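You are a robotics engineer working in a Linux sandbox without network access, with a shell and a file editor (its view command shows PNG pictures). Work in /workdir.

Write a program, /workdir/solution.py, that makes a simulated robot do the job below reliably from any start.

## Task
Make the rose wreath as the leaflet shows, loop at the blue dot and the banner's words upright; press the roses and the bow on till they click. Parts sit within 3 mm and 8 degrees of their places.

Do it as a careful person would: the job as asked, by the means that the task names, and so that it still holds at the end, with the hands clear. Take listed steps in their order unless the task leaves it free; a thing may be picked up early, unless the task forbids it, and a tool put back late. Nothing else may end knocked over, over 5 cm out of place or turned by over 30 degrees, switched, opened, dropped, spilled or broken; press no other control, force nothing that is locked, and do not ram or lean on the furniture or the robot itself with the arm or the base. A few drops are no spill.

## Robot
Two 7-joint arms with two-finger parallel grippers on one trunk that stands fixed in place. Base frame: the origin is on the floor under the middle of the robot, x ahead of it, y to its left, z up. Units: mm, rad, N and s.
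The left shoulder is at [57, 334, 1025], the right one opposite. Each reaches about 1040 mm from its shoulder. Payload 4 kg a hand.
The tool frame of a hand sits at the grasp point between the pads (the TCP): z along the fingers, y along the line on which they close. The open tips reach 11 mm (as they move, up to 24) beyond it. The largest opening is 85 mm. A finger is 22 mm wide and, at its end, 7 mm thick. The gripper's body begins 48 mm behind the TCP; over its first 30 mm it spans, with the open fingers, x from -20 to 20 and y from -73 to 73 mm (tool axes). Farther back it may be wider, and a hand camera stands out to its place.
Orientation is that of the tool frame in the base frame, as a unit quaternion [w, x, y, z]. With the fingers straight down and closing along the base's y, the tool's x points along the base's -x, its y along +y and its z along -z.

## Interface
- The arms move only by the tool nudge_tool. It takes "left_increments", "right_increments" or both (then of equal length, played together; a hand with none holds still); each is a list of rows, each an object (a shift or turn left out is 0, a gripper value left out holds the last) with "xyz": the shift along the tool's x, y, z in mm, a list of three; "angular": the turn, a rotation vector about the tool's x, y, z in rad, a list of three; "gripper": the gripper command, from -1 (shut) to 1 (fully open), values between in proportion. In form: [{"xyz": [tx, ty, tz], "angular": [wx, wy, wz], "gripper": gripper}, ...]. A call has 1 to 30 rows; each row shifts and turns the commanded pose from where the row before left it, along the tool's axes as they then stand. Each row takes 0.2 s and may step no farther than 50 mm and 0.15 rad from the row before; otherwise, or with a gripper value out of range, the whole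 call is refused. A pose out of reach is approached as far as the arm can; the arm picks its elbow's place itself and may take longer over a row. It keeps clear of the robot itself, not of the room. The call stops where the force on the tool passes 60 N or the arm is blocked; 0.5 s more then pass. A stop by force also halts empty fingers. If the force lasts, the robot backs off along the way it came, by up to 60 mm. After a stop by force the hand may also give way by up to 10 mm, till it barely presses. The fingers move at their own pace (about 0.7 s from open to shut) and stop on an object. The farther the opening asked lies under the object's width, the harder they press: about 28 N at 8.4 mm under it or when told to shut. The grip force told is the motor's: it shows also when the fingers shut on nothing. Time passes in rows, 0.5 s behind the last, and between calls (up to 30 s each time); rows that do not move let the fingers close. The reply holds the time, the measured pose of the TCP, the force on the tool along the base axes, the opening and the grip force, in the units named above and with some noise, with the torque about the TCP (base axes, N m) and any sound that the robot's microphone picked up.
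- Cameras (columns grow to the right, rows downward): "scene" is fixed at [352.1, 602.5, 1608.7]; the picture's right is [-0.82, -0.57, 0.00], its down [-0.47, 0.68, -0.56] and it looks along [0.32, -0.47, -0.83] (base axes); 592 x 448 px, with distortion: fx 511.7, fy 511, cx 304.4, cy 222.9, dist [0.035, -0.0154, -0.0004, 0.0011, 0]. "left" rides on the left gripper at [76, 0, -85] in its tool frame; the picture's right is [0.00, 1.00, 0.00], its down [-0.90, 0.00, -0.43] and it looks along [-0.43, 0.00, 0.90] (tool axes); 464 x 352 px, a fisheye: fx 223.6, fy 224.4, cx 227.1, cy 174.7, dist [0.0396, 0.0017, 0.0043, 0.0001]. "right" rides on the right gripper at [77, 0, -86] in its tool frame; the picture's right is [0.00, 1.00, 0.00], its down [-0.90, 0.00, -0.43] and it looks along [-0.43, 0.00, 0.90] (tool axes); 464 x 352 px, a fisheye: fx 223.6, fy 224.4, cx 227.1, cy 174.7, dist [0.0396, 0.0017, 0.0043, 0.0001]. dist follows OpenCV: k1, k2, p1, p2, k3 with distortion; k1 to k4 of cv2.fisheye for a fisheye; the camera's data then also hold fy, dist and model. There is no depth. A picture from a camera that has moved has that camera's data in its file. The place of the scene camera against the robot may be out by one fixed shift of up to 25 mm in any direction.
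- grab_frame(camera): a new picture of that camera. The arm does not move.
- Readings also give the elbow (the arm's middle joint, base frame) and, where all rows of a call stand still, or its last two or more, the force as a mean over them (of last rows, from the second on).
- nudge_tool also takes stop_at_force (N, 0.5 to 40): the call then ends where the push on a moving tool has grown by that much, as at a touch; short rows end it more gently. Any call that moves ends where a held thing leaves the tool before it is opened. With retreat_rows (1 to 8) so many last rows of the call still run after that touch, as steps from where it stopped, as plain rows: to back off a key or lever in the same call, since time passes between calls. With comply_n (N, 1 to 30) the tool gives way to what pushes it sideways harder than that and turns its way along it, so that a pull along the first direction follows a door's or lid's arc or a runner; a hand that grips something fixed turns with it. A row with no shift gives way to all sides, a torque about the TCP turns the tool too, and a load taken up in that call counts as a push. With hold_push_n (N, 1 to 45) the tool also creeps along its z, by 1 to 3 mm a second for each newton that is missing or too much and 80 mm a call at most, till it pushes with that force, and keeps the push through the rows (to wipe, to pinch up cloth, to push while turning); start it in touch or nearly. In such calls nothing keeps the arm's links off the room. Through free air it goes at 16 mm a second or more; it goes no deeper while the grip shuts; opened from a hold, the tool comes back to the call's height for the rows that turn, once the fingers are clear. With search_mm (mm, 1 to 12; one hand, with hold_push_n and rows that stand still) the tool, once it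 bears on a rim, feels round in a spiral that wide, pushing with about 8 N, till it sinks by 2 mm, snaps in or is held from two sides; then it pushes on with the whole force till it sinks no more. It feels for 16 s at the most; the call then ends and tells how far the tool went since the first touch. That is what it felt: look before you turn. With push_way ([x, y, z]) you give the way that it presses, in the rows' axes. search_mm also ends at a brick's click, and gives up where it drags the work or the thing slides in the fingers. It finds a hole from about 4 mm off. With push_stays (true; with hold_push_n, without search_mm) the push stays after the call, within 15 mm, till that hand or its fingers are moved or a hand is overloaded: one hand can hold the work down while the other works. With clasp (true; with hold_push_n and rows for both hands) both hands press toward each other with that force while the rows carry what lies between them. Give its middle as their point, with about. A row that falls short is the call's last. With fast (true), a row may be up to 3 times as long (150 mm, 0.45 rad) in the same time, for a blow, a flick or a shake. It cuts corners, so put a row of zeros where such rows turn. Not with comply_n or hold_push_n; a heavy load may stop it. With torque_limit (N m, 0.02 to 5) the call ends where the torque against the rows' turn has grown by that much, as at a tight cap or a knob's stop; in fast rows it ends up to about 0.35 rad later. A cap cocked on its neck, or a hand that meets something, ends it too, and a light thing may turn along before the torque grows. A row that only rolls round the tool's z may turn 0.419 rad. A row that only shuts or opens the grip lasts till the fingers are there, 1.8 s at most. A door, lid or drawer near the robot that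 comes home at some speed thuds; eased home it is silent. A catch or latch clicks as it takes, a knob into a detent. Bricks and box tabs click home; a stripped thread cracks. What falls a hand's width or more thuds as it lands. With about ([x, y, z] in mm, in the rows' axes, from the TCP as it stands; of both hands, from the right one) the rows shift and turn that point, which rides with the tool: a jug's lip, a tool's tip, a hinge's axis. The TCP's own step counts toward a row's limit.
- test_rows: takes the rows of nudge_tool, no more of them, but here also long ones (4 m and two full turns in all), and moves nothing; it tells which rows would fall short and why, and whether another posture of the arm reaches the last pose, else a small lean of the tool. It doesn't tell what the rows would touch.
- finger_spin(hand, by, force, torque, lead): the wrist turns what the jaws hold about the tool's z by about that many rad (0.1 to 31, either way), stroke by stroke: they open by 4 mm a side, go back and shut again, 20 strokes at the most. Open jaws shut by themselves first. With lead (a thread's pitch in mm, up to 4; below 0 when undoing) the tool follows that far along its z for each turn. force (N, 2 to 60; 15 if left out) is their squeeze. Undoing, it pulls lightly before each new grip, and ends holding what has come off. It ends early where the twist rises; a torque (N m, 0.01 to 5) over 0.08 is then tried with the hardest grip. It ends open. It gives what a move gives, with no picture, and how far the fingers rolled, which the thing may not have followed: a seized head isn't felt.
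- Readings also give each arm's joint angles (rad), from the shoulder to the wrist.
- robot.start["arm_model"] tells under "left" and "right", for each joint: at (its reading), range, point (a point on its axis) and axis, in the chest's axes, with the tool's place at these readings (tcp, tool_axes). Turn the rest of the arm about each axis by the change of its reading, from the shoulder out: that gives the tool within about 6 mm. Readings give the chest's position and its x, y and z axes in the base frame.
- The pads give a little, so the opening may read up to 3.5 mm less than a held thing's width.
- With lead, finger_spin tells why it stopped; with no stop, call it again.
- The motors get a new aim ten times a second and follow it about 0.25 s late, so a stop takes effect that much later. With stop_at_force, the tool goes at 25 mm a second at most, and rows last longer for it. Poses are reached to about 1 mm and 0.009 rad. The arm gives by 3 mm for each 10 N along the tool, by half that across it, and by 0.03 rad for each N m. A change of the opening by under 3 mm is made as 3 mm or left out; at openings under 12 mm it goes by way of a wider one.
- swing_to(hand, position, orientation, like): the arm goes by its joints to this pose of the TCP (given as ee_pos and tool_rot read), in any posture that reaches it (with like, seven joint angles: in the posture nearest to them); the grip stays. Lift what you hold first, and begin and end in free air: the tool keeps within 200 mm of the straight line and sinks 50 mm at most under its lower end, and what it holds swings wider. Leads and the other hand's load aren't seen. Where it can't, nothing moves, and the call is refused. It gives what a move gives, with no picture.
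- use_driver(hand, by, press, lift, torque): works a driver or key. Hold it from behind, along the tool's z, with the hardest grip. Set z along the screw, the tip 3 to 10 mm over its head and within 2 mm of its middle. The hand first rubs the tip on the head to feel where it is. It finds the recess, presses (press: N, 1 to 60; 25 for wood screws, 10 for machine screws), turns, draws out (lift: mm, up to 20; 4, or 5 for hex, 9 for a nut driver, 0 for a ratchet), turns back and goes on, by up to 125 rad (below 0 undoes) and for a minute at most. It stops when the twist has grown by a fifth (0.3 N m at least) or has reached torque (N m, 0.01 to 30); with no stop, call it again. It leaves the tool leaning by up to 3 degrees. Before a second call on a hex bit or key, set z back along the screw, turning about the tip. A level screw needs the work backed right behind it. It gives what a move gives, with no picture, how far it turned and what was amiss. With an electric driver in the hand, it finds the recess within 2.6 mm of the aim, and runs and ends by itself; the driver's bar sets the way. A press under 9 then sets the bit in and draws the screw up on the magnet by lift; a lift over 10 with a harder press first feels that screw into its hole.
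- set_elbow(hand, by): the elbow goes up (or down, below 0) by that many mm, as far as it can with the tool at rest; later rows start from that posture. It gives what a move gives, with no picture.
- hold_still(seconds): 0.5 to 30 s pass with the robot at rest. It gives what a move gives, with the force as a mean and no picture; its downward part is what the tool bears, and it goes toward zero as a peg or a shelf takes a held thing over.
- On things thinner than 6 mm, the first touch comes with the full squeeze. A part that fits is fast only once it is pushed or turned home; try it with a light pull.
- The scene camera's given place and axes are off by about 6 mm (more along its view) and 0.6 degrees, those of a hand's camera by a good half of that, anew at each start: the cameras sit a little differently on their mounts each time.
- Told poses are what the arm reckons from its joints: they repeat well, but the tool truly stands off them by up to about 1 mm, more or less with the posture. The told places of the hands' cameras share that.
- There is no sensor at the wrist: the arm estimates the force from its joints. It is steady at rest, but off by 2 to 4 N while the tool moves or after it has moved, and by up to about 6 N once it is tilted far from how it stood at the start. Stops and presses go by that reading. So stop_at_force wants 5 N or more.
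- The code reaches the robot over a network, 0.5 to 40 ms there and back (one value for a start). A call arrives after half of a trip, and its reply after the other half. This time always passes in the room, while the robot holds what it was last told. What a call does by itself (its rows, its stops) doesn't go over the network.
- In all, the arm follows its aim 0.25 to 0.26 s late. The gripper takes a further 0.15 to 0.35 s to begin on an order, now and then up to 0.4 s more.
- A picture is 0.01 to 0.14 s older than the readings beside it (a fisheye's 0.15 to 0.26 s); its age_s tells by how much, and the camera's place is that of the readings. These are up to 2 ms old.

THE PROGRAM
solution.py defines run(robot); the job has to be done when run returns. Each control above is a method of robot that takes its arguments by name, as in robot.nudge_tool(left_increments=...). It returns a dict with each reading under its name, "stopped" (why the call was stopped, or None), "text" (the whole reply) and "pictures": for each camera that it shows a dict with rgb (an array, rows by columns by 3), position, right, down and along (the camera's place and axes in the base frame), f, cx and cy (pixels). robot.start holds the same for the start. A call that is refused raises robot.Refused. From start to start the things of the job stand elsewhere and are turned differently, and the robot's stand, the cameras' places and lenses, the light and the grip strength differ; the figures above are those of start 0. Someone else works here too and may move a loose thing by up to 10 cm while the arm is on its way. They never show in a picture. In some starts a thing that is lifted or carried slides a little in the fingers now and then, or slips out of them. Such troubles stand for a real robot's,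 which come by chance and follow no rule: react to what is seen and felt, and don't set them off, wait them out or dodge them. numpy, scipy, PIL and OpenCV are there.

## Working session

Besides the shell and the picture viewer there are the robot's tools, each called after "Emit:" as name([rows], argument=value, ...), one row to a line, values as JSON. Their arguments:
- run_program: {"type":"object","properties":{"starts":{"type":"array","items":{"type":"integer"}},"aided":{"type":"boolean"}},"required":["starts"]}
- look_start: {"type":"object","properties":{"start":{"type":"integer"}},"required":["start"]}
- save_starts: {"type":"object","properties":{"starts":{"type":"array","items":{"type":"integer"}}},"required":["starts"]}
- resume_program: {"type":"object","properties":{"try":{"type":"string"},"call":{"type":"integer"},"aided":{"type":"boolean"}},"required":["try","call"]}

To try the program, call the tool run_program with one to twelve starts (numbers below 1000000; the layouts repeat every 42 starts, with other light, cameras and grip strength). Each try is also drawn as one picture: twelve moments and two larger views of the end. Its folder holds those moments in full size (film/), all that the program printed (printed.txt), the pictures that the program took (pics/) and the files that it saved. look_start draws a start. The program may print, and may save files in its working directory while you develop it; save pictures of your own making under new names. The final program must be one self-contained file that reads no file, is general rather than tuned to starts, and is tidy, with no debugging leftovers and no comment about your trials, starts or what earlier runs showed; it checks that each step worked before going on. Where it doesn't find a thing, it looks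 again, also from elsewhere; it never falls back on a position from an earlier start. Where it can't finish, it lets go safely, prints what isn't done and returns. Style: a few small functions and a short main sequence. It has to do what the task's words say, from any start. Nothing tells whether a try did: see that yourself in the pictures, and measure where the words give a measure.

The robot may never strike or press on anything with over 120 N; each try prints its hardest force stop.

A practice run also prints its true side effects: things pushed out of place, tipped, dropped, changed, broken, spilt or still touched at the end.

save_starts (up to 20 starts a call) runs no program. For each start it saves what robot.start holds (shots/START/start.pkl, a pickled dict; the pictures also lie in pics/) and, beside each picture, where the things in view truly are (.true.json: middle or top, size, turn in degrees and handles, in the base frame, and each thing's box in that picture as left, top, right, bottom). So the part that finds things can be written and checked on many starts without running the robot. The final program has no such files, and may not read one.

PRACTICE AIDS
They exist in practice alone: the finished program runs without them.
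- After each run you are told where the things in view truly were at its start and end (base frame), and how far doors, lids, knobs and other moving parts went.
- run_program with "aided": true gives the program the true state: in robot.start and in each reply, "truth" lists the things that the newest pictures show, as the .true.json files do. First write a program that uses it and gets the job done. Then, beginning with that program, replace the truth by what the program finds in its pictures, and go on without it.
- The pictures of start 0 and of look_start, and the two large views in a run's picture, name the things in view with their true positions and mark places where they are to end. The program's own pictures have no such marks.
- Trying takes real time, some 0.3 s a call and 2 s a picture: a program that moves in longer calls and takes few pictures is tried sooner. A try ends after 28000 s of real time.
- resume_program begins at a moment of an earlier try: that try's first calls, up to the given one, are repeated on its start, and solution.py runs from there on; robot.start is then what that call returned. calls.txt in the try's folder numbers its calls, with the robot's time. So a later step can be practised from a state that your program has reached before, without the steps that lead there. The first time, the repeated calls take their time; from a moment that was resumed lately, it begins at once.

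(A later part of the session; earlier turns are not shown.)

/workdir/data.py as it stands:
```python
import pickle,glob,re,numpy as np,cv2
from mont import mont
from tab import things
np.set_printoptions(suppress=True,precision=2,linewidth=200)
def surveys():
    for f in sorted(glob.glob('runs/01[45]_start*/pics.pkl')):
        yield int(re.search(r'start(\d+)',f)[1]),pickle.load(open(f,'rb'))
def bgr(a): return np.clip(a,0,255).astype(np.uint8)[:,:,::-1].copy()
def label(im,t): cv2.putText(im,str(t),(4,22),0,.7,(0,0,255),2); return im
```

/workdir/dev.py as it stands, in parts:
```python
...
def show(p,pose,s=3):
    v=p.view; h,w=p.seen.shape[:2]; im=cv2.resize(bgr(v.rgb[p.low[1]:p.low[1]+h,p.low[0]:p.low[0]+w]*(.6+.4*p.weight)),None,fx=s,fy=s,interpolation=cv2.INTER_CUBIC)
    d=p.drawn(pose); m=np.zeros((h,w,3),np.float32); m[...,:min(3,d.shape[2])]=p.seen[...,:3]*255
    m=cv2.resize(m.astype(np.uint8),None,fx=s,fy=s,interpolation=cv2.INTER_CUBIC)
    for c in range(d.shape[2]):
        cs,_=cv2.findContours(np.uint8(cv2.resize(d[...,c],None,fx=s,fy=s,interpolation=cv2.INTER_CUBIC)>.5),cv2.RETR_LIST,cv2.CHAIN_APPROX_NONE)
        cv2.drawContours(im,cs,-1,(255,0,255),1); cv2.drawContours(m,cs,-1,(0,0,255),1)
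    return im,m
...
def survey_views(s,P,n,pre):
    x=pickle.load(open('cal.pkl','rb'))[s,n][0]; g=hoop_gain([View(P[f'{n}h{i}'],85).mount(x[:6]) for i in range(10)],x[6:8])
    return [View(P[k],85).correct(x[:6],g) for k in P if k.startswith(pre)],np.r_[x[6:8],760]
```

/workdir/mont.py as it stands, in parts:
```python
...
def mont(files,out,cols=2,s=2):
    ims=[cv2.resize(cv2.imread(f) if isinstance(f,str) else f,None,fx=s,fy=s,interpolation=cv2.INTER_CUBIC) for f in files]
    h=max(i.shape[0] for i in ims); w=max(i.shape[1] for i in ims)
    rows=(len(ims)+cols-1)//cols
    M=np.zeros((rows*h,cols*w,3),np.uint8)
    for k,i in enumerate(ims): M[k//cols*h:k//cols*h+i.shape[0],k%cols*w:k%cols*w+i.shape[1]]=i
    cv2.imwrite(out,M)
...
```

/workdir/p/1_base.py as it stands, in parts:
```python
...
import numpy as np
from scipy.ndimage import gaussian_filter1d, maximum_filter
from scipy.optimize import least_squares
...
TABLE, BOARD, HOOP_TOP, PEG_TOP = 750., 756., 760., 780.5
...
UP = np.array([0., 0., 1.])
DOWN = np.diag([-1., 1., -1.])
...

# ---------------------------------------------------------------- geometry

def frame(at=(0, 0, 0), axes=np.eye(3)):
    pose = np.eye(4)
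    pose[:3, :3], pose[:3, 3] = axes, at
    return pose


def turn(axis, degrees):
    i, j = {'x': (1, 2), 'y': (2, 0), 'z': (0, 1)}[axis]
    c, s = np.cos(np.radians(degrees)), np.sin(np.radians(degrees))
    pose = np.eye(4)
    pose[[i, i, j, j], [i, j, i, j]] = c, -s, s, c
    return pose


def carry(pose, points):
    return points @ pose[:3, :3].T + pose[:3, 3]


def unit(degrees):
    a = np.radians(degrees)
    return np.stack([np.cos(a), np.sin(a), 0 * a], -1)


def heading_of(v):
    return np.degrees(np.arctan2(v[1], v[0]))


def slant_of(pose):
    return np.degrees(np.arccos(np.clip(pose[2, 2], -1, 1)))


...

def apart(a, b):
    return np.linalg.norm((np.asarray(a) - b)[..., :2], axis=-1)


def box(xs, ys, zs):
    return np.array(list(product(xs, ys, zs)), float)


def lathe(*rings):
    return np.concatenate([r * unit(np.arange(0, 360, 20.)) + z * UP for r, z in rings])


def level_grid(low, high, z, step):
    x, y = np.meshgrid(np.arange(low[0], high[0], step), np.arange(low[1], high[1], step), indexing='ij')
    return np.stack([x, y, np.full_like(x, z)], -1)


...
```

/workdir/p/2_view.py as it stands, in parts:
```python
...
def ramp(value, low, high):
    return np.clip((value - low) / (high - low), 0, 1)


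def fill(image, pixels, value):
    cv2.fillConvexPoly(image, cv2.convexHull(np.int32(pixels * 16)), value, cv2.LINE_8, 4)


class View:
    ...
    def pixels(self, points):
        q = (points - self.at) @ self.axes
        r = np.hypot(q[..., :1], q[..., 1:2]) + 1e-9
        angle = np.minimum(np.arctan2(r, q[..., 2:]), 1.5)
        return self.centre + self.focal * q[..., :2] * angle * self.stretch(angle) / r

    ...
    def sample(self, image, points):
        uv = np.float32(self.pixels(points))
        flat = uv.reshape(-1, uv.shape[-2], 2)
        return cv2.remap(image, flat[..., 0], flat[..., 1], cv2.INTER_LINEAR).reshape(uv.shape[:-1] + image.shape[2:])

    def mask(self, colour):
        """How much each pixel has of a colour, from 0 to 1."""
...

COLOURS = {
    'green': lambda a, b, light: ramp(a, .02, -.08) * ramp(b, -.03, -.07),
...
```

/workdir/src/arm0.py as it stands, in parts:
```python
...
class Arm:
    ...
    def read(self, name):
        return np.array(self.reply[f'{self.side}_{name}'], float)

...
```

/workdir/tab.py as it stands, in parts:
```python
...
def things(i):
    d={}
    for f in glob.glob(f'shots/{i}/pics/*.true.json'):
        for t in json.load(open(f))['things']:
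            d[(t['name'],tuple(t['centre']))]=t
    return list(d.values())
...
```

View /workdir/v/a.png

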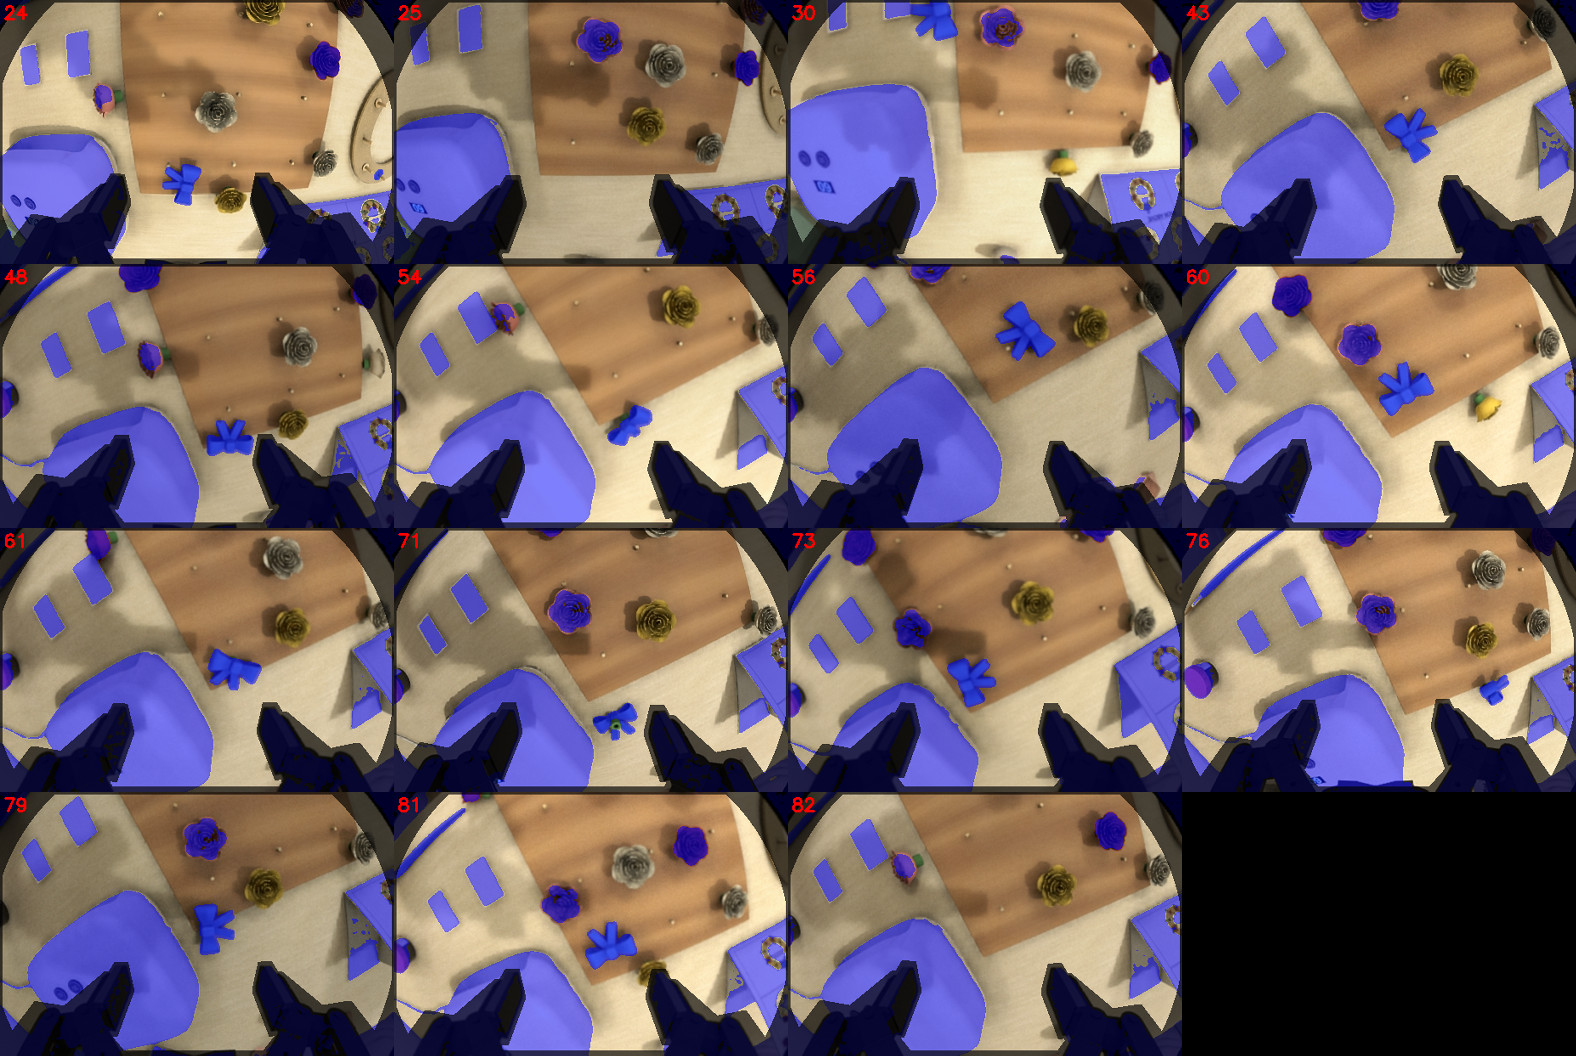

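```bash
cd /workdir && python - <<'E'
s=open('p/1_base.py').read()
s=s.replace("from scipy.ndimage import gaussian_filter1d, maximum_filter","from scipy import ndimage")
s=s.replace('''# ---------------------------------------------------------------- geometry
''','''class Trouble(Exception):
    """A step did not go as expected."""


# ---------------------------------------------------------------- geometry
''')
s=s.replace('''def carry(pose, points):
    return points @ pose[:3, :3].T + pose[:3, 3]
''','''def carry(pose, points):
    return points @ np.swapaxes(pose[..., :3, :3], -1, -2) + (pose[:3, 3] if pose.ndim == 2 else pose[..., None, :3, 3])


def raised(pose, by):
    return frame(by * UP) @ pose


def tool_pose(at, heading, tilt=0, lean=0):
    """Fingers down, turned to a heading, tilted about their closing line and leant across it."""
    return frame(at) @ turn('z', heading) @ turn('y', -tilt) @ turn('x', lean) @ frame(axes=DOWN)
''')
s=s.replace("np.arctan2(v[1], v[0])","np.arctan2(v[..., 1], v[..., 0])").replace("np.clip(pose[2, 2], -1, 1)","np.clip(pose[..., 2, 2], -1, 1)")
s=s.replace('''def apart(a, b):''','''def angle_between(a, b):
    return np.degrees(np.arccos(np.clip(((a * b)[..., :3, :3].sum((-1, -2)) - 1) / 2, -1, 1)))


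def apart(a, b):''')
open('p/1_base.py','w').write(s)
s=open('p/2_view.py').read()
s=s[:s.index('COLOURS = {')]+'''def roughness(light):
    disc = cv2.getStructuringElement(cv2.MORPH_ELLIPSE, (11, 11))
    ripple = cv2.morphologyEx(light, cv2.MORPH_CLOSE, disc) - cv2.morphologyEx(light, cv2.MORPH_OPEN, disc)
    return cv2.morphologyEx(ripple, cv2.MORPH_CLOSE, disc)


# a and b are the shares by which red and blue exceed green, light is the logarithm of the brightness
COLOURS = {
    'green': lambda a, b, light: ramp(a, .01, -.08) * ramp(b, -.03, -.07),
    'blue': lambda a, b, light: ramp(b - a, -.04, .12) * ramp(b, -.08, -.03),
    'yellow': lambda a, b, light: ramp(b, -.13, -.21) * ramp(a, 0, .04),
    'reddish': lambda a, b, light: ramp(a + b, .02, .09) * ramp(a, .03, .07),
    'deep red': lambda a, b, light: ramp(a, .26, .34),
    'white': lambda a, b, light: ramp(a - b, .22, .15) * ramp(abs(a - .04), .08, .04) * ramp(roughness(light), .06, .16),
    'paper': lambda a, b, light: ramp(b, -.055, -.038) * ramp(a, -.05, -.02) * ramp(a, .10, .06),
    'table': lambda a, b, light: ramp(a - b, .15, .12) * ramp(light - np.percentile(light, 90), -1., -.8),
    'board': lambda a, b, light: ramp(abs(a - .13), .06, .04) * ramp(abs(b + .12), .055, .04),
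}


'''
open('p/2_view.py','w').write(s)
E
cat > p/3_kinds.py <<'E'
# ---------------------------------------------------------------- the parts

class Kind:
    """A sort of part. Its frame has the origin under its hole, z up and y along the line on which the fingers close.

    pieces: convex point sets, each with the index of its colour (None for a hole)
    period: the turn after which it looks the same; headings: the turns at which it can be held or put on
    contact, depth: how high it is held and how far the finger tips go past that
    gap, squeeze: the opening to come down with, and the ones to close to till the grip is firm
    give: a tilt and a lean of the hand against the part that are still comfortable
    seat, twist: its height on the wreath and its turn from the peg's radius; top: where it is pressed, if it clicks
    """

    def __init__(self, name, colours, pieces, *, period, headings, contact, depth, gap, squeeze, give, seat, twist, top=None):
        self.name, self.colours, self.period, self.headings = name, colours, period, headings
        self.contact, self.depth, self.gap, self.squeeze, self.give = contact * UP, depth, gap, squeeze, give
        self.seat, self.twist, self.top = seat, twist, top
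        self.points = np.concatenate([points for points, _ in pieces])
        ends = np.cumsum([0] + [len(points) for points, _ in pieces])
        self.spans = [(slice(a, b), index) for a, b, (_, index) in zip(ends, ends[1:], pieces)]

    def footprint(self, heading, step):
        """The part seen from above, on a grid of that step."""
        half = int(np.abs(self.points).max() / step) + 6
        image = np.zeros((2 * half + 1,) * 2, np.uint8)
        for span, index in self.spans:
            if index == 0:
                fill(image, carry(turn('z', heading), self.points[span])[:, 1::-1] / step + half, 1)
        return image


def banner_pieces():
    strips = [(box((x, x + 20.5), (-14, 14), (0, 3)), 0) for x in np.arange(-102.5, 102, 20.5)]
    return strips + [(lathe((3.5, 1.5)) + (x, 0, 0), None) for x in (-90.6, 90.6)]


def loop_pieces():
    ring = [np.array([r * unit(a + b) + (32.6, 0, z) for b in (0, 30) for r in (8, 13.1) for z in (.7, 2.7)]) for a in range(0, 360, 30)]
    return [(points, 0) for points in [lathe((7.7, 0), (7.7, 10.6)), box((6, 22), (-5, 5), (.7, 2.7))] + ring]


def leaf_pieces():
    blade = np.array([(x, side * y, 6.4) for x, y in ((6, 2), (18.4, 10.8), (28.2, 8.7), (40, 0)) for side in (-1, 1)])
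    return [(lathe((7.5, 0), (7.5, 7.4)), 0), (blade, 0), (blade * [-1, 1, 1], 0)]


def rose_pieces():
    petal = np.array([r * unit(a) + z * UP for r, a, z in ((9, 0, 12), (10, 0, 27.5), (24.5, 9, 27.5), (24.5, -9, 27.5), (22.3, 25, 26.5), (22.3, -25, 26.5))])
    bloom = [lathe((12.4, 10.3), (20.6, 27.6), (11.7, 33.8))] + [carry(turn('z', a), petal) for a in range(0, 360, 72)]
    return [(lathe((6.8, 0), (6.8, 10.3)), 1)] + [(points, 0) for points in bloom]


def bow_pieces():
    t = np.linspace(0, np.pi, 9)
    edge = np.c_[29.6 * np.sin(t), 4.5 + 7.1 * np.sin(t), 15.8 + 9.3 * np.sin(2 * t) * np.abs(np.sin(t)) ** 1.2]
    half = [np.r_[edge[i:i + 2], edge[i:i + 2] * [1, -1, 1]] for i in range(8)]
    half.append(carry(turn('z', 23), np.r_[box((-5, 6), (0,), (11.6,)), box((-5, 6), (-34,), (7.7,))]))
    ribbon = half + [points * [-1, 1, 1] for points in half] + [box((-5.6, 5.6), (-7.2, 7.2), (11, 22.6))]
    return [(lathe((6.8, 0), (6.8, 10.3)), 1)] + [(points, 0) for points in ribbon]


BANNER = Kind('banner', ['paper'], banner_pieces(), period=180, headings=[0], contact=1.5, depth=6, gap=45, squeeze=[26],
              give=(14, 3), seat=760, twist=-90)
LOOP = Kind('loop', ['blue'], loop_pieces(), period=360, headings=[0], contact=6.5, depth=4.5, gap=30, squeeze=[0],
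            give=(14, 3), seat=760, twist=0)
LEAF = Kind('leaf pair', ['green'], leaf_pieces(), period=180, headings=[0, 180], contact=4.5, depth=3.5, gap=30, squeeze=[0],
            give=(14, 3), seat=763, twist=20)
BOW = Kind('bow', ['blue', 'green'], bow_pieces(), period=360, headings=[0], contact=18, depth=5, gap=34, squeeze=[19.5, 16.3, 13],
           give=(12, 5), seat=772, twist=-90, top=25)
WHITE, PINK, YELLOW, RED = ROSES = [
    Kind(name + ' rose', [colour, 'green'], rose_pieces(), period=72, headings=range(0, 360, 15), contact=28, depth=16, gap=58,
         squeeze=[46, 42.8, 39.5], give=(25, 0), seat=772, twist=0, top=35.5)
    for name, colour in (('white', 'white'), ('pink', 'reddish'), ('yellow', 'yellow'), ('red', 'reddish'))]

# The leaflet's steps; pegs count anticlockwise from the blue dot.
STEPS = ([(BANNER, 0), (LOOP, 0)] + [(LEAF, peg) for peg in range(1, 9)]
         + [(WHITE, 1), (WHITE, 6), (PINK, 2), (PINK, 5), (YELLOW, 3), (YELLOW, 8), (RED, 4), (RED, 7), (BOW, 0)])


E
cat > p/4_fit.py <<'E'
# ---------------------------------------------------------------- finding parts in pictures

class Patch:
    """The piece of a picture round a part, to be compared with the part's outline."""

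    def __init__(self, view, kind, pose):
        self.view, self.kind = view, kind
        uv = view.pixels(carry(pose, kind.points))
        self.low = np.clip(uv.min(0) - 16, 0, np.subtract(view.open.shape[::-1], 24)).astype(int)
        high = np.maximum(uv.max(0) + 16, self.low + 16).astype(int)
        window = np.s_[self.low[1]:high[1], self.low[0]:high[0]]
        self.weight = view.open[window][..., None]
        self.seen = np.dstack([view.mask(colour)[window] for colour in kind.colours])

    def drawn(self, pose):
        points = carry(pose, self.kind.points)
        uv = (self.view.pixels(points) - self.low) * 3 + 1
        distance = np.linalg.norm(points - self.view.at, axis=1)
        image = np.zeros(np.multiply(self.seen.shape, (3, 3, 1)), np.uint8)
        for span, index in sorted(self.kind.spans, key=lambda piece: 0 if piece[1] is None else -distance[piece[0]].mean()):
            fill(image, uv[span], (255 * (index == 0), 255 * (index == 1)))
        small = cv2.resize(image, self.seen.shape[1::-1], interpolation=cv2.INTER_AREA)
        return cv2.GaussianBlur(np.float32(small) / 255, (0, 0), .8).reshape(self.seen.shape)

    def residual(self, pose, blur):
        return cv2.GaussianBlur((self.drawn(pose) - self.seen) * self.weight, (0, 0), blur).ravel()

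    def misfit(self, pose):
        """How much of the part and its near surroundings disagrees with the picture, as a share of the part."""
        drawn = self.drawn(pose)
        near = cv2.dilate(drawn.sum(-1), np.ones((13, 13)))[..., None] > .5
        return (((drawn - self.seen) ** 2 * near * self.weight).sum() + 30) / ((drawn * self.weight).sum() + 30)


def fit(kind, views, pose, slack, blurs=(3, 3, 1.5, 1.5, 1.5, .7, .7, .7)):
    """Moves a pose till the part's outline matches the views; slack is how far off it may be, in mm and degrees about its axes."""
    patches = [Patch(view, kind, pose) for view in views]
    stiffness = 8 / np.square(slack)

    def posed(x):
        return pose @ frame(kind.contact + x[:3], Rotation.from_rotvec(np.radians(x[3:])).as_matrix()) @ frame(-kind.contact)

    def residual(x, blur):
        return np.concatenate([patch.residual(posed(x), blur) for patch in patches])

    x = np.zeros(6)
    for count, blur in enumerate(blurs):
        steps = np.array([.7, .7, .9, 2, 2, 1.5]) * (-1) ** count
        now = residual(x, blur)
        slope = np.array([(residual(x + step, blur) - now) for step in np.diag(steps)]) / steps[:, None]
        x -= np.clip(np.linalg.solve(slope @ slope.T + np.diag(stiffness), slope @ now + stiffness * x), -5 * abs(steps), 5 * abs(steps))
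    return posed(x), max(patch.misfit(posed(x)) for patch in patches)


def overlay(views, colour, grid):
    """A colour's map on a level grid, taken mostly from the views that look straight down on each place."""
    total, weights = 0, 1e-9
    for view in views:
        weight = view.sample(view.open, grid) * (100 / np.linalg.norm(grid - view.at, axis=-1)) ** 5
        total, weights = total + weight * view.sample(view.mask(colour), grid), weights + weight
    return np.float32(total / weights)


def sightings(kind, views, centre, reach, step=3.):
    """Rough poses at which the views show something like the part, the likeliest first."""
    grid = level_grid(centre - reach - 110, centre + reach + 110, BOARD + 8 + .6 * kind.contact[2], step)
    seen = overlay(views, kind.colours[0], grid)
    headings = np.arange(0, kind.period, 6 if kind is BANNER else 12)
    scores = []
    for heading in headings:
        inside = kind.footprint(heading, step)
        around = cv2.dilate(inside, np.ones((7, 7))) - inside
        scores.append(cv2.filter2D(seen, -1, inside / inside.sum() - around / around.sum()))
    score, best = np.max(scores, 0), np.argmax(scores, 0)
    if kind in (PINK, RED):
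        score *= (cv2.blur(overlay(views, 'deep red', grid), (7, 7)) > .5) == (kind is RED)
    peaks = (score == ndimage.maximum_filter(score, int(50 / step))) & (score > .25) & (np.abs(grid - centre)[..., :2].max(-1) < reach)
    order = np.argsort(-score[peaks])
    return [frame([*at[:2], BOARD + (0 if kind.top else 8)]) @ turn('z', heading)
            for at, heading in zip(grid[peaks][order], headings[best[peaks]][order])]


def postures(kind, pose):
    """The ways in which a part seen at that pose may lie."""
    about = frame(.7 * kind.contact)
    if kind in ROSES:
        return [pose] + [frame([*pose[:2, 3], TABLE + 18]) @ turn('z', a) @ turn('y', 60) @ frame(-22 * UP) for a in range(0, 360, 45)]
    if kind is BOW:
        leans = [turn('x', 0), turn('x', 30), turn('x', -30), turn('y', 30), turn('y', -30), turn('y', 180)]
        return [pose @ about @ turn('z', a) @ lean @ np.linalg.inv(about) for a in (0, 180) for lean in leans]
    return [pose]


def identify(kind, views, pose):
    """The best pose near a sighting, and its misfit."""
    tries = [fit(kind, views, guess, (8, 8, 6, 6, 6, 20), (4, 3, 3, 2, 2)) for guess in postures(kind, pose)]
    return min(tries, key=lambda found: found[1] + slant_of(found[0]) / 4000)


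E
cat > t11.py <<'E'
from dev import *
import time,sys
A=[]
for s,P in surveys():
    W,H=survey_views(s,P,'R','Rb'); T=[t for t in things(s%42) if t['name']=='wreath rose']; o=[]; t0=time.time()
    for k in ROSES+[BOW]:
        S=sightings(k,W,H+[0,-300,0],280); o.append('%s:%d'%(k.name[:3],len(S)))
        for p in S[:3]:
            vs=sorted([v for v in W if v.sample(v.open,p[:3,3]+level_grid((-20,-20),(21,21),15,10)).mean()>.9],key=lambda v:np.linalg.norm(v.at-p[:3,3]))[:2]
            if not vs: o.append('nov'); continue
            q,m=identify(k,vs,p); q,m=fit(k,vs,q,(5,5,5,4,4,20)); c=carry(q,18*UP)
            t=min(T,key=lambda t:apart(t['centre'],c)); d=c-t['centre']
            o.append('[%.2f %d°%s]'%(m,slant_of(q),' %.1f %.1f'%(apart(d,0),d[2]) if apart(d,0)<15 else ' z%d'%q[2,3]))
            if m>.12 or slant_of(q)>10: A.append(label(cv2.resize(show(Patch(vs[0],k,q),q)[0],(130,130)),'%d%s%d'%(s,k.name[0],100*m)))
    print(s,*o,'%.0fs'%(time.time()-t0))
mont(A,'v/a.png',12,1)
E
time python t11.py
```

```text
24 whi:6 [0.05 1° 1.8 -2.8] [0.12 10° z750] [0.78 61° z777] pin:5 nov [0.08 64° 1.4 -3.4] [0.07 0° 0.6 -5.6] yel:2 [0.04 0° z751] [0.11 2° 3.7 -4.2] red:2 [0.04 1° z753] [0.05 2° 3.9 -1.5] bow:1 [0.06 1° z755] 3s
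25 whi:5 [0.04 1° 0.9 -1.8] [0.12 4° z755] nov pin:2 [0.04 3° 0.4 -0.2] [0.12 1° 1.7 0.4] yel:2 [0.04 1° 1.0 -1.6] [0.07 1° z754] red:2 [0.06 2° z754] [0.08 1° 1.3 0.0] bow:1 [0.05 0° z758] 3s
30 whi:5 [0.12 6° 1.9 -3.5] [0.34 69° z772] [0.49 60° z764] pin:3 [0.03 1° 0.6 -1.4] [0.04 1° 0.1 -1.4] [0.09 2° 0.7 -0.7] yel:2 [0.04 0° z754] [0.12 59° 0.5 -0.3] red:2 [0.05 2° z754] [0.08 0° 0.3 -1.2] bow:1 [0.08 0° z750] 4s
43 whi:6 [0.14 2° 1.0 -3.6] [0.16 9° z754] nov pin:6 [0.10 2° 0.6 -2.3] [0.06 63° 1.4 -4.1] [0.07 63° 1.3 -4.0] yel:2 [0.03 1° z752] [0.05 0° 1.1 -1.3] red:2 [0.03 2° z758] [0.20 59° 2.4 0.0] bow:1 [0.10 0° z758] 3s
48 whi:4 [0.07 1° 1.0 -0.8] [0.36 64° z751] [0.64 59° z765] pin:2 [0.03 1° 0.8 0.3] [0.08 64° 1.3 -2.5] yel:2 [0.03 2° z755] [0.08 2° 1.3 -3.2] red:2 [0.07 2° 1.5 -0.0] [0.03 2° z756] bow:1 [0.06 2° z755] 3s
54 whi:4 [0.06 1° 1.2 -1.6] [0.36 54° z774] [0.61 54° z754] pin:6 [0.09 62° 1.1 -2.0] [0.06 63° 2.2 -4.8] [0.06 64° 1.9 -3.7] yel:2 [0.04 0° 0.6 -2.9] [0.03 1° z755] red:2 [0.08 1° 1.4 -3.0] [0.08 5° z754] bow:1 [0.11 16° z754] 3s
56 whi:5 [0.07 4° 1.0 -3.8] [0.23 52° z769] [0.37 7° z753] pin:4 [0.12 4° 0.6 -3.2] [0.04 0° 1.6 -3.3] [0.16 59° 1.2 -1.9] yel:2 [0.06 1° z752] [0.06 2° 1.3 -2.1] red:2 [0.07 4° z754] [0.16 58° 1.2 -1.7] bow:1 [0.13 1° z757] 4s
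60 whi:5 [0.05 3° 0.9 -0.8] [0.22 7° z756] [0.60 59° z777] pin:3 [0.02 1° 0.8 0.3] [0.04 4° 0.3 -0.1] [0.12 36° z763] yel:2 [0.04 2° z753] [0.16 59° 2.7 1.7] red:2 [0.04 0° 0.3 -0.9] [0.03 2° z761] bow:1 [0.12 1° z760] 3s
61 whi:3 [0.05 0° 0.4 -3.7] [0.30 51° z767] [0.57 59° z758] pin:3 [0.03 1° 1.0 -3.8] [0.07 0° 0.3 -4.0] [0.12 61° 1.9 -1.6] yel:2 [0.05 0° z752] [0.05 4° 1.0 -4.1] red:2 [0.07 2° z754] [0.12 62° 1.8 -1.7] bow:1 [0.09 0° z755] 4s
71 whi:6 [0.07 2° 1.7 -0.4] [0.37 52° z774] nov pin:2 [0.05 4° 1.1 0.3] [0.03 1° 1.5 -0.2] yel:2 [0.06 1° 1.0 0.8] [0.06 1° z755] red:2 [0.09 5° 1.3 1.6] [0.08 4° z757] bow:1 [0.07 174° z781] 3s
73 whi:6 [0.09 5° 1.0 -2.9] [0.37 11° z756] [0.44 59° z755] pin:2 [0.03 1° 1.6 1.7] [0.05 1° 0.1 -2.7] yel:2 [0.05 2° 0.3 -3.6] nov red:2 [0.04 2° z757] [0.10 2° 1.8 -2.4] bow:1 [0.09 1° z757] 3s
76 whi:6 [0.07 3° 0.7 -0.6] [0.07 0° z756] [0.51 61° z771] pin:3 [0.03 0° 1.5 -2.3] [0.04 3° 1.5 -1.6] [0.08 2° 1.9 -0.6] yel:2 [0.04 1° z753] [0.06 0° 0.7 -0.5] red:2 [0.04 4° z755] [0.08 3° 1.4 -0.8] bow:1 [0.41 29° z750] 3s
79 whi:6 [0.05 0° 0.7 -2.2] [0.16 8° z755] [0.69 58° z756] pin:17 [0.04 0° 0.3 -1.1] [0.09 63° 6.8 4.6] nov yel:2 [0.03 1° z756] [0.06 2° 0.5 -1.7] red:2 [0.06 4° z755] [0.09 62° 4.8 2.2] bow:1 [0.06 0° z758] 3s
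81 whi:5 [0.04 3° 1.0 -3.0] [0.09 2° z753] [0.47 59° z754] pin:4 [0.03 2° 1.1 -3.4] [0.04 3° 0.7 -5.2] [0.08 60° 0.8 -0.4] yel:2 [0.03 2° z755] nov red:2 [0.05 6° z755] [0.08 61° 1.2 0.9] bow:1 [0.07 0° z757] 3s
82 whi:4 [0.15 1° 0.4 1.0] [0.32 61° z775] nov pin:3 [0.10 63° 1.3 1.4] [0.07 61° 1.4 -0.6] [0.06 5° z760] yel:1 [0.09 1° 0.2 0.1] red:2 [0.05 6° z760] [0.03 2° 4.5 0.0] bow:1 [0.04 1° z757] 3s
real	0m51.424s
user	0m50.358s
sys	0m0.425s
```

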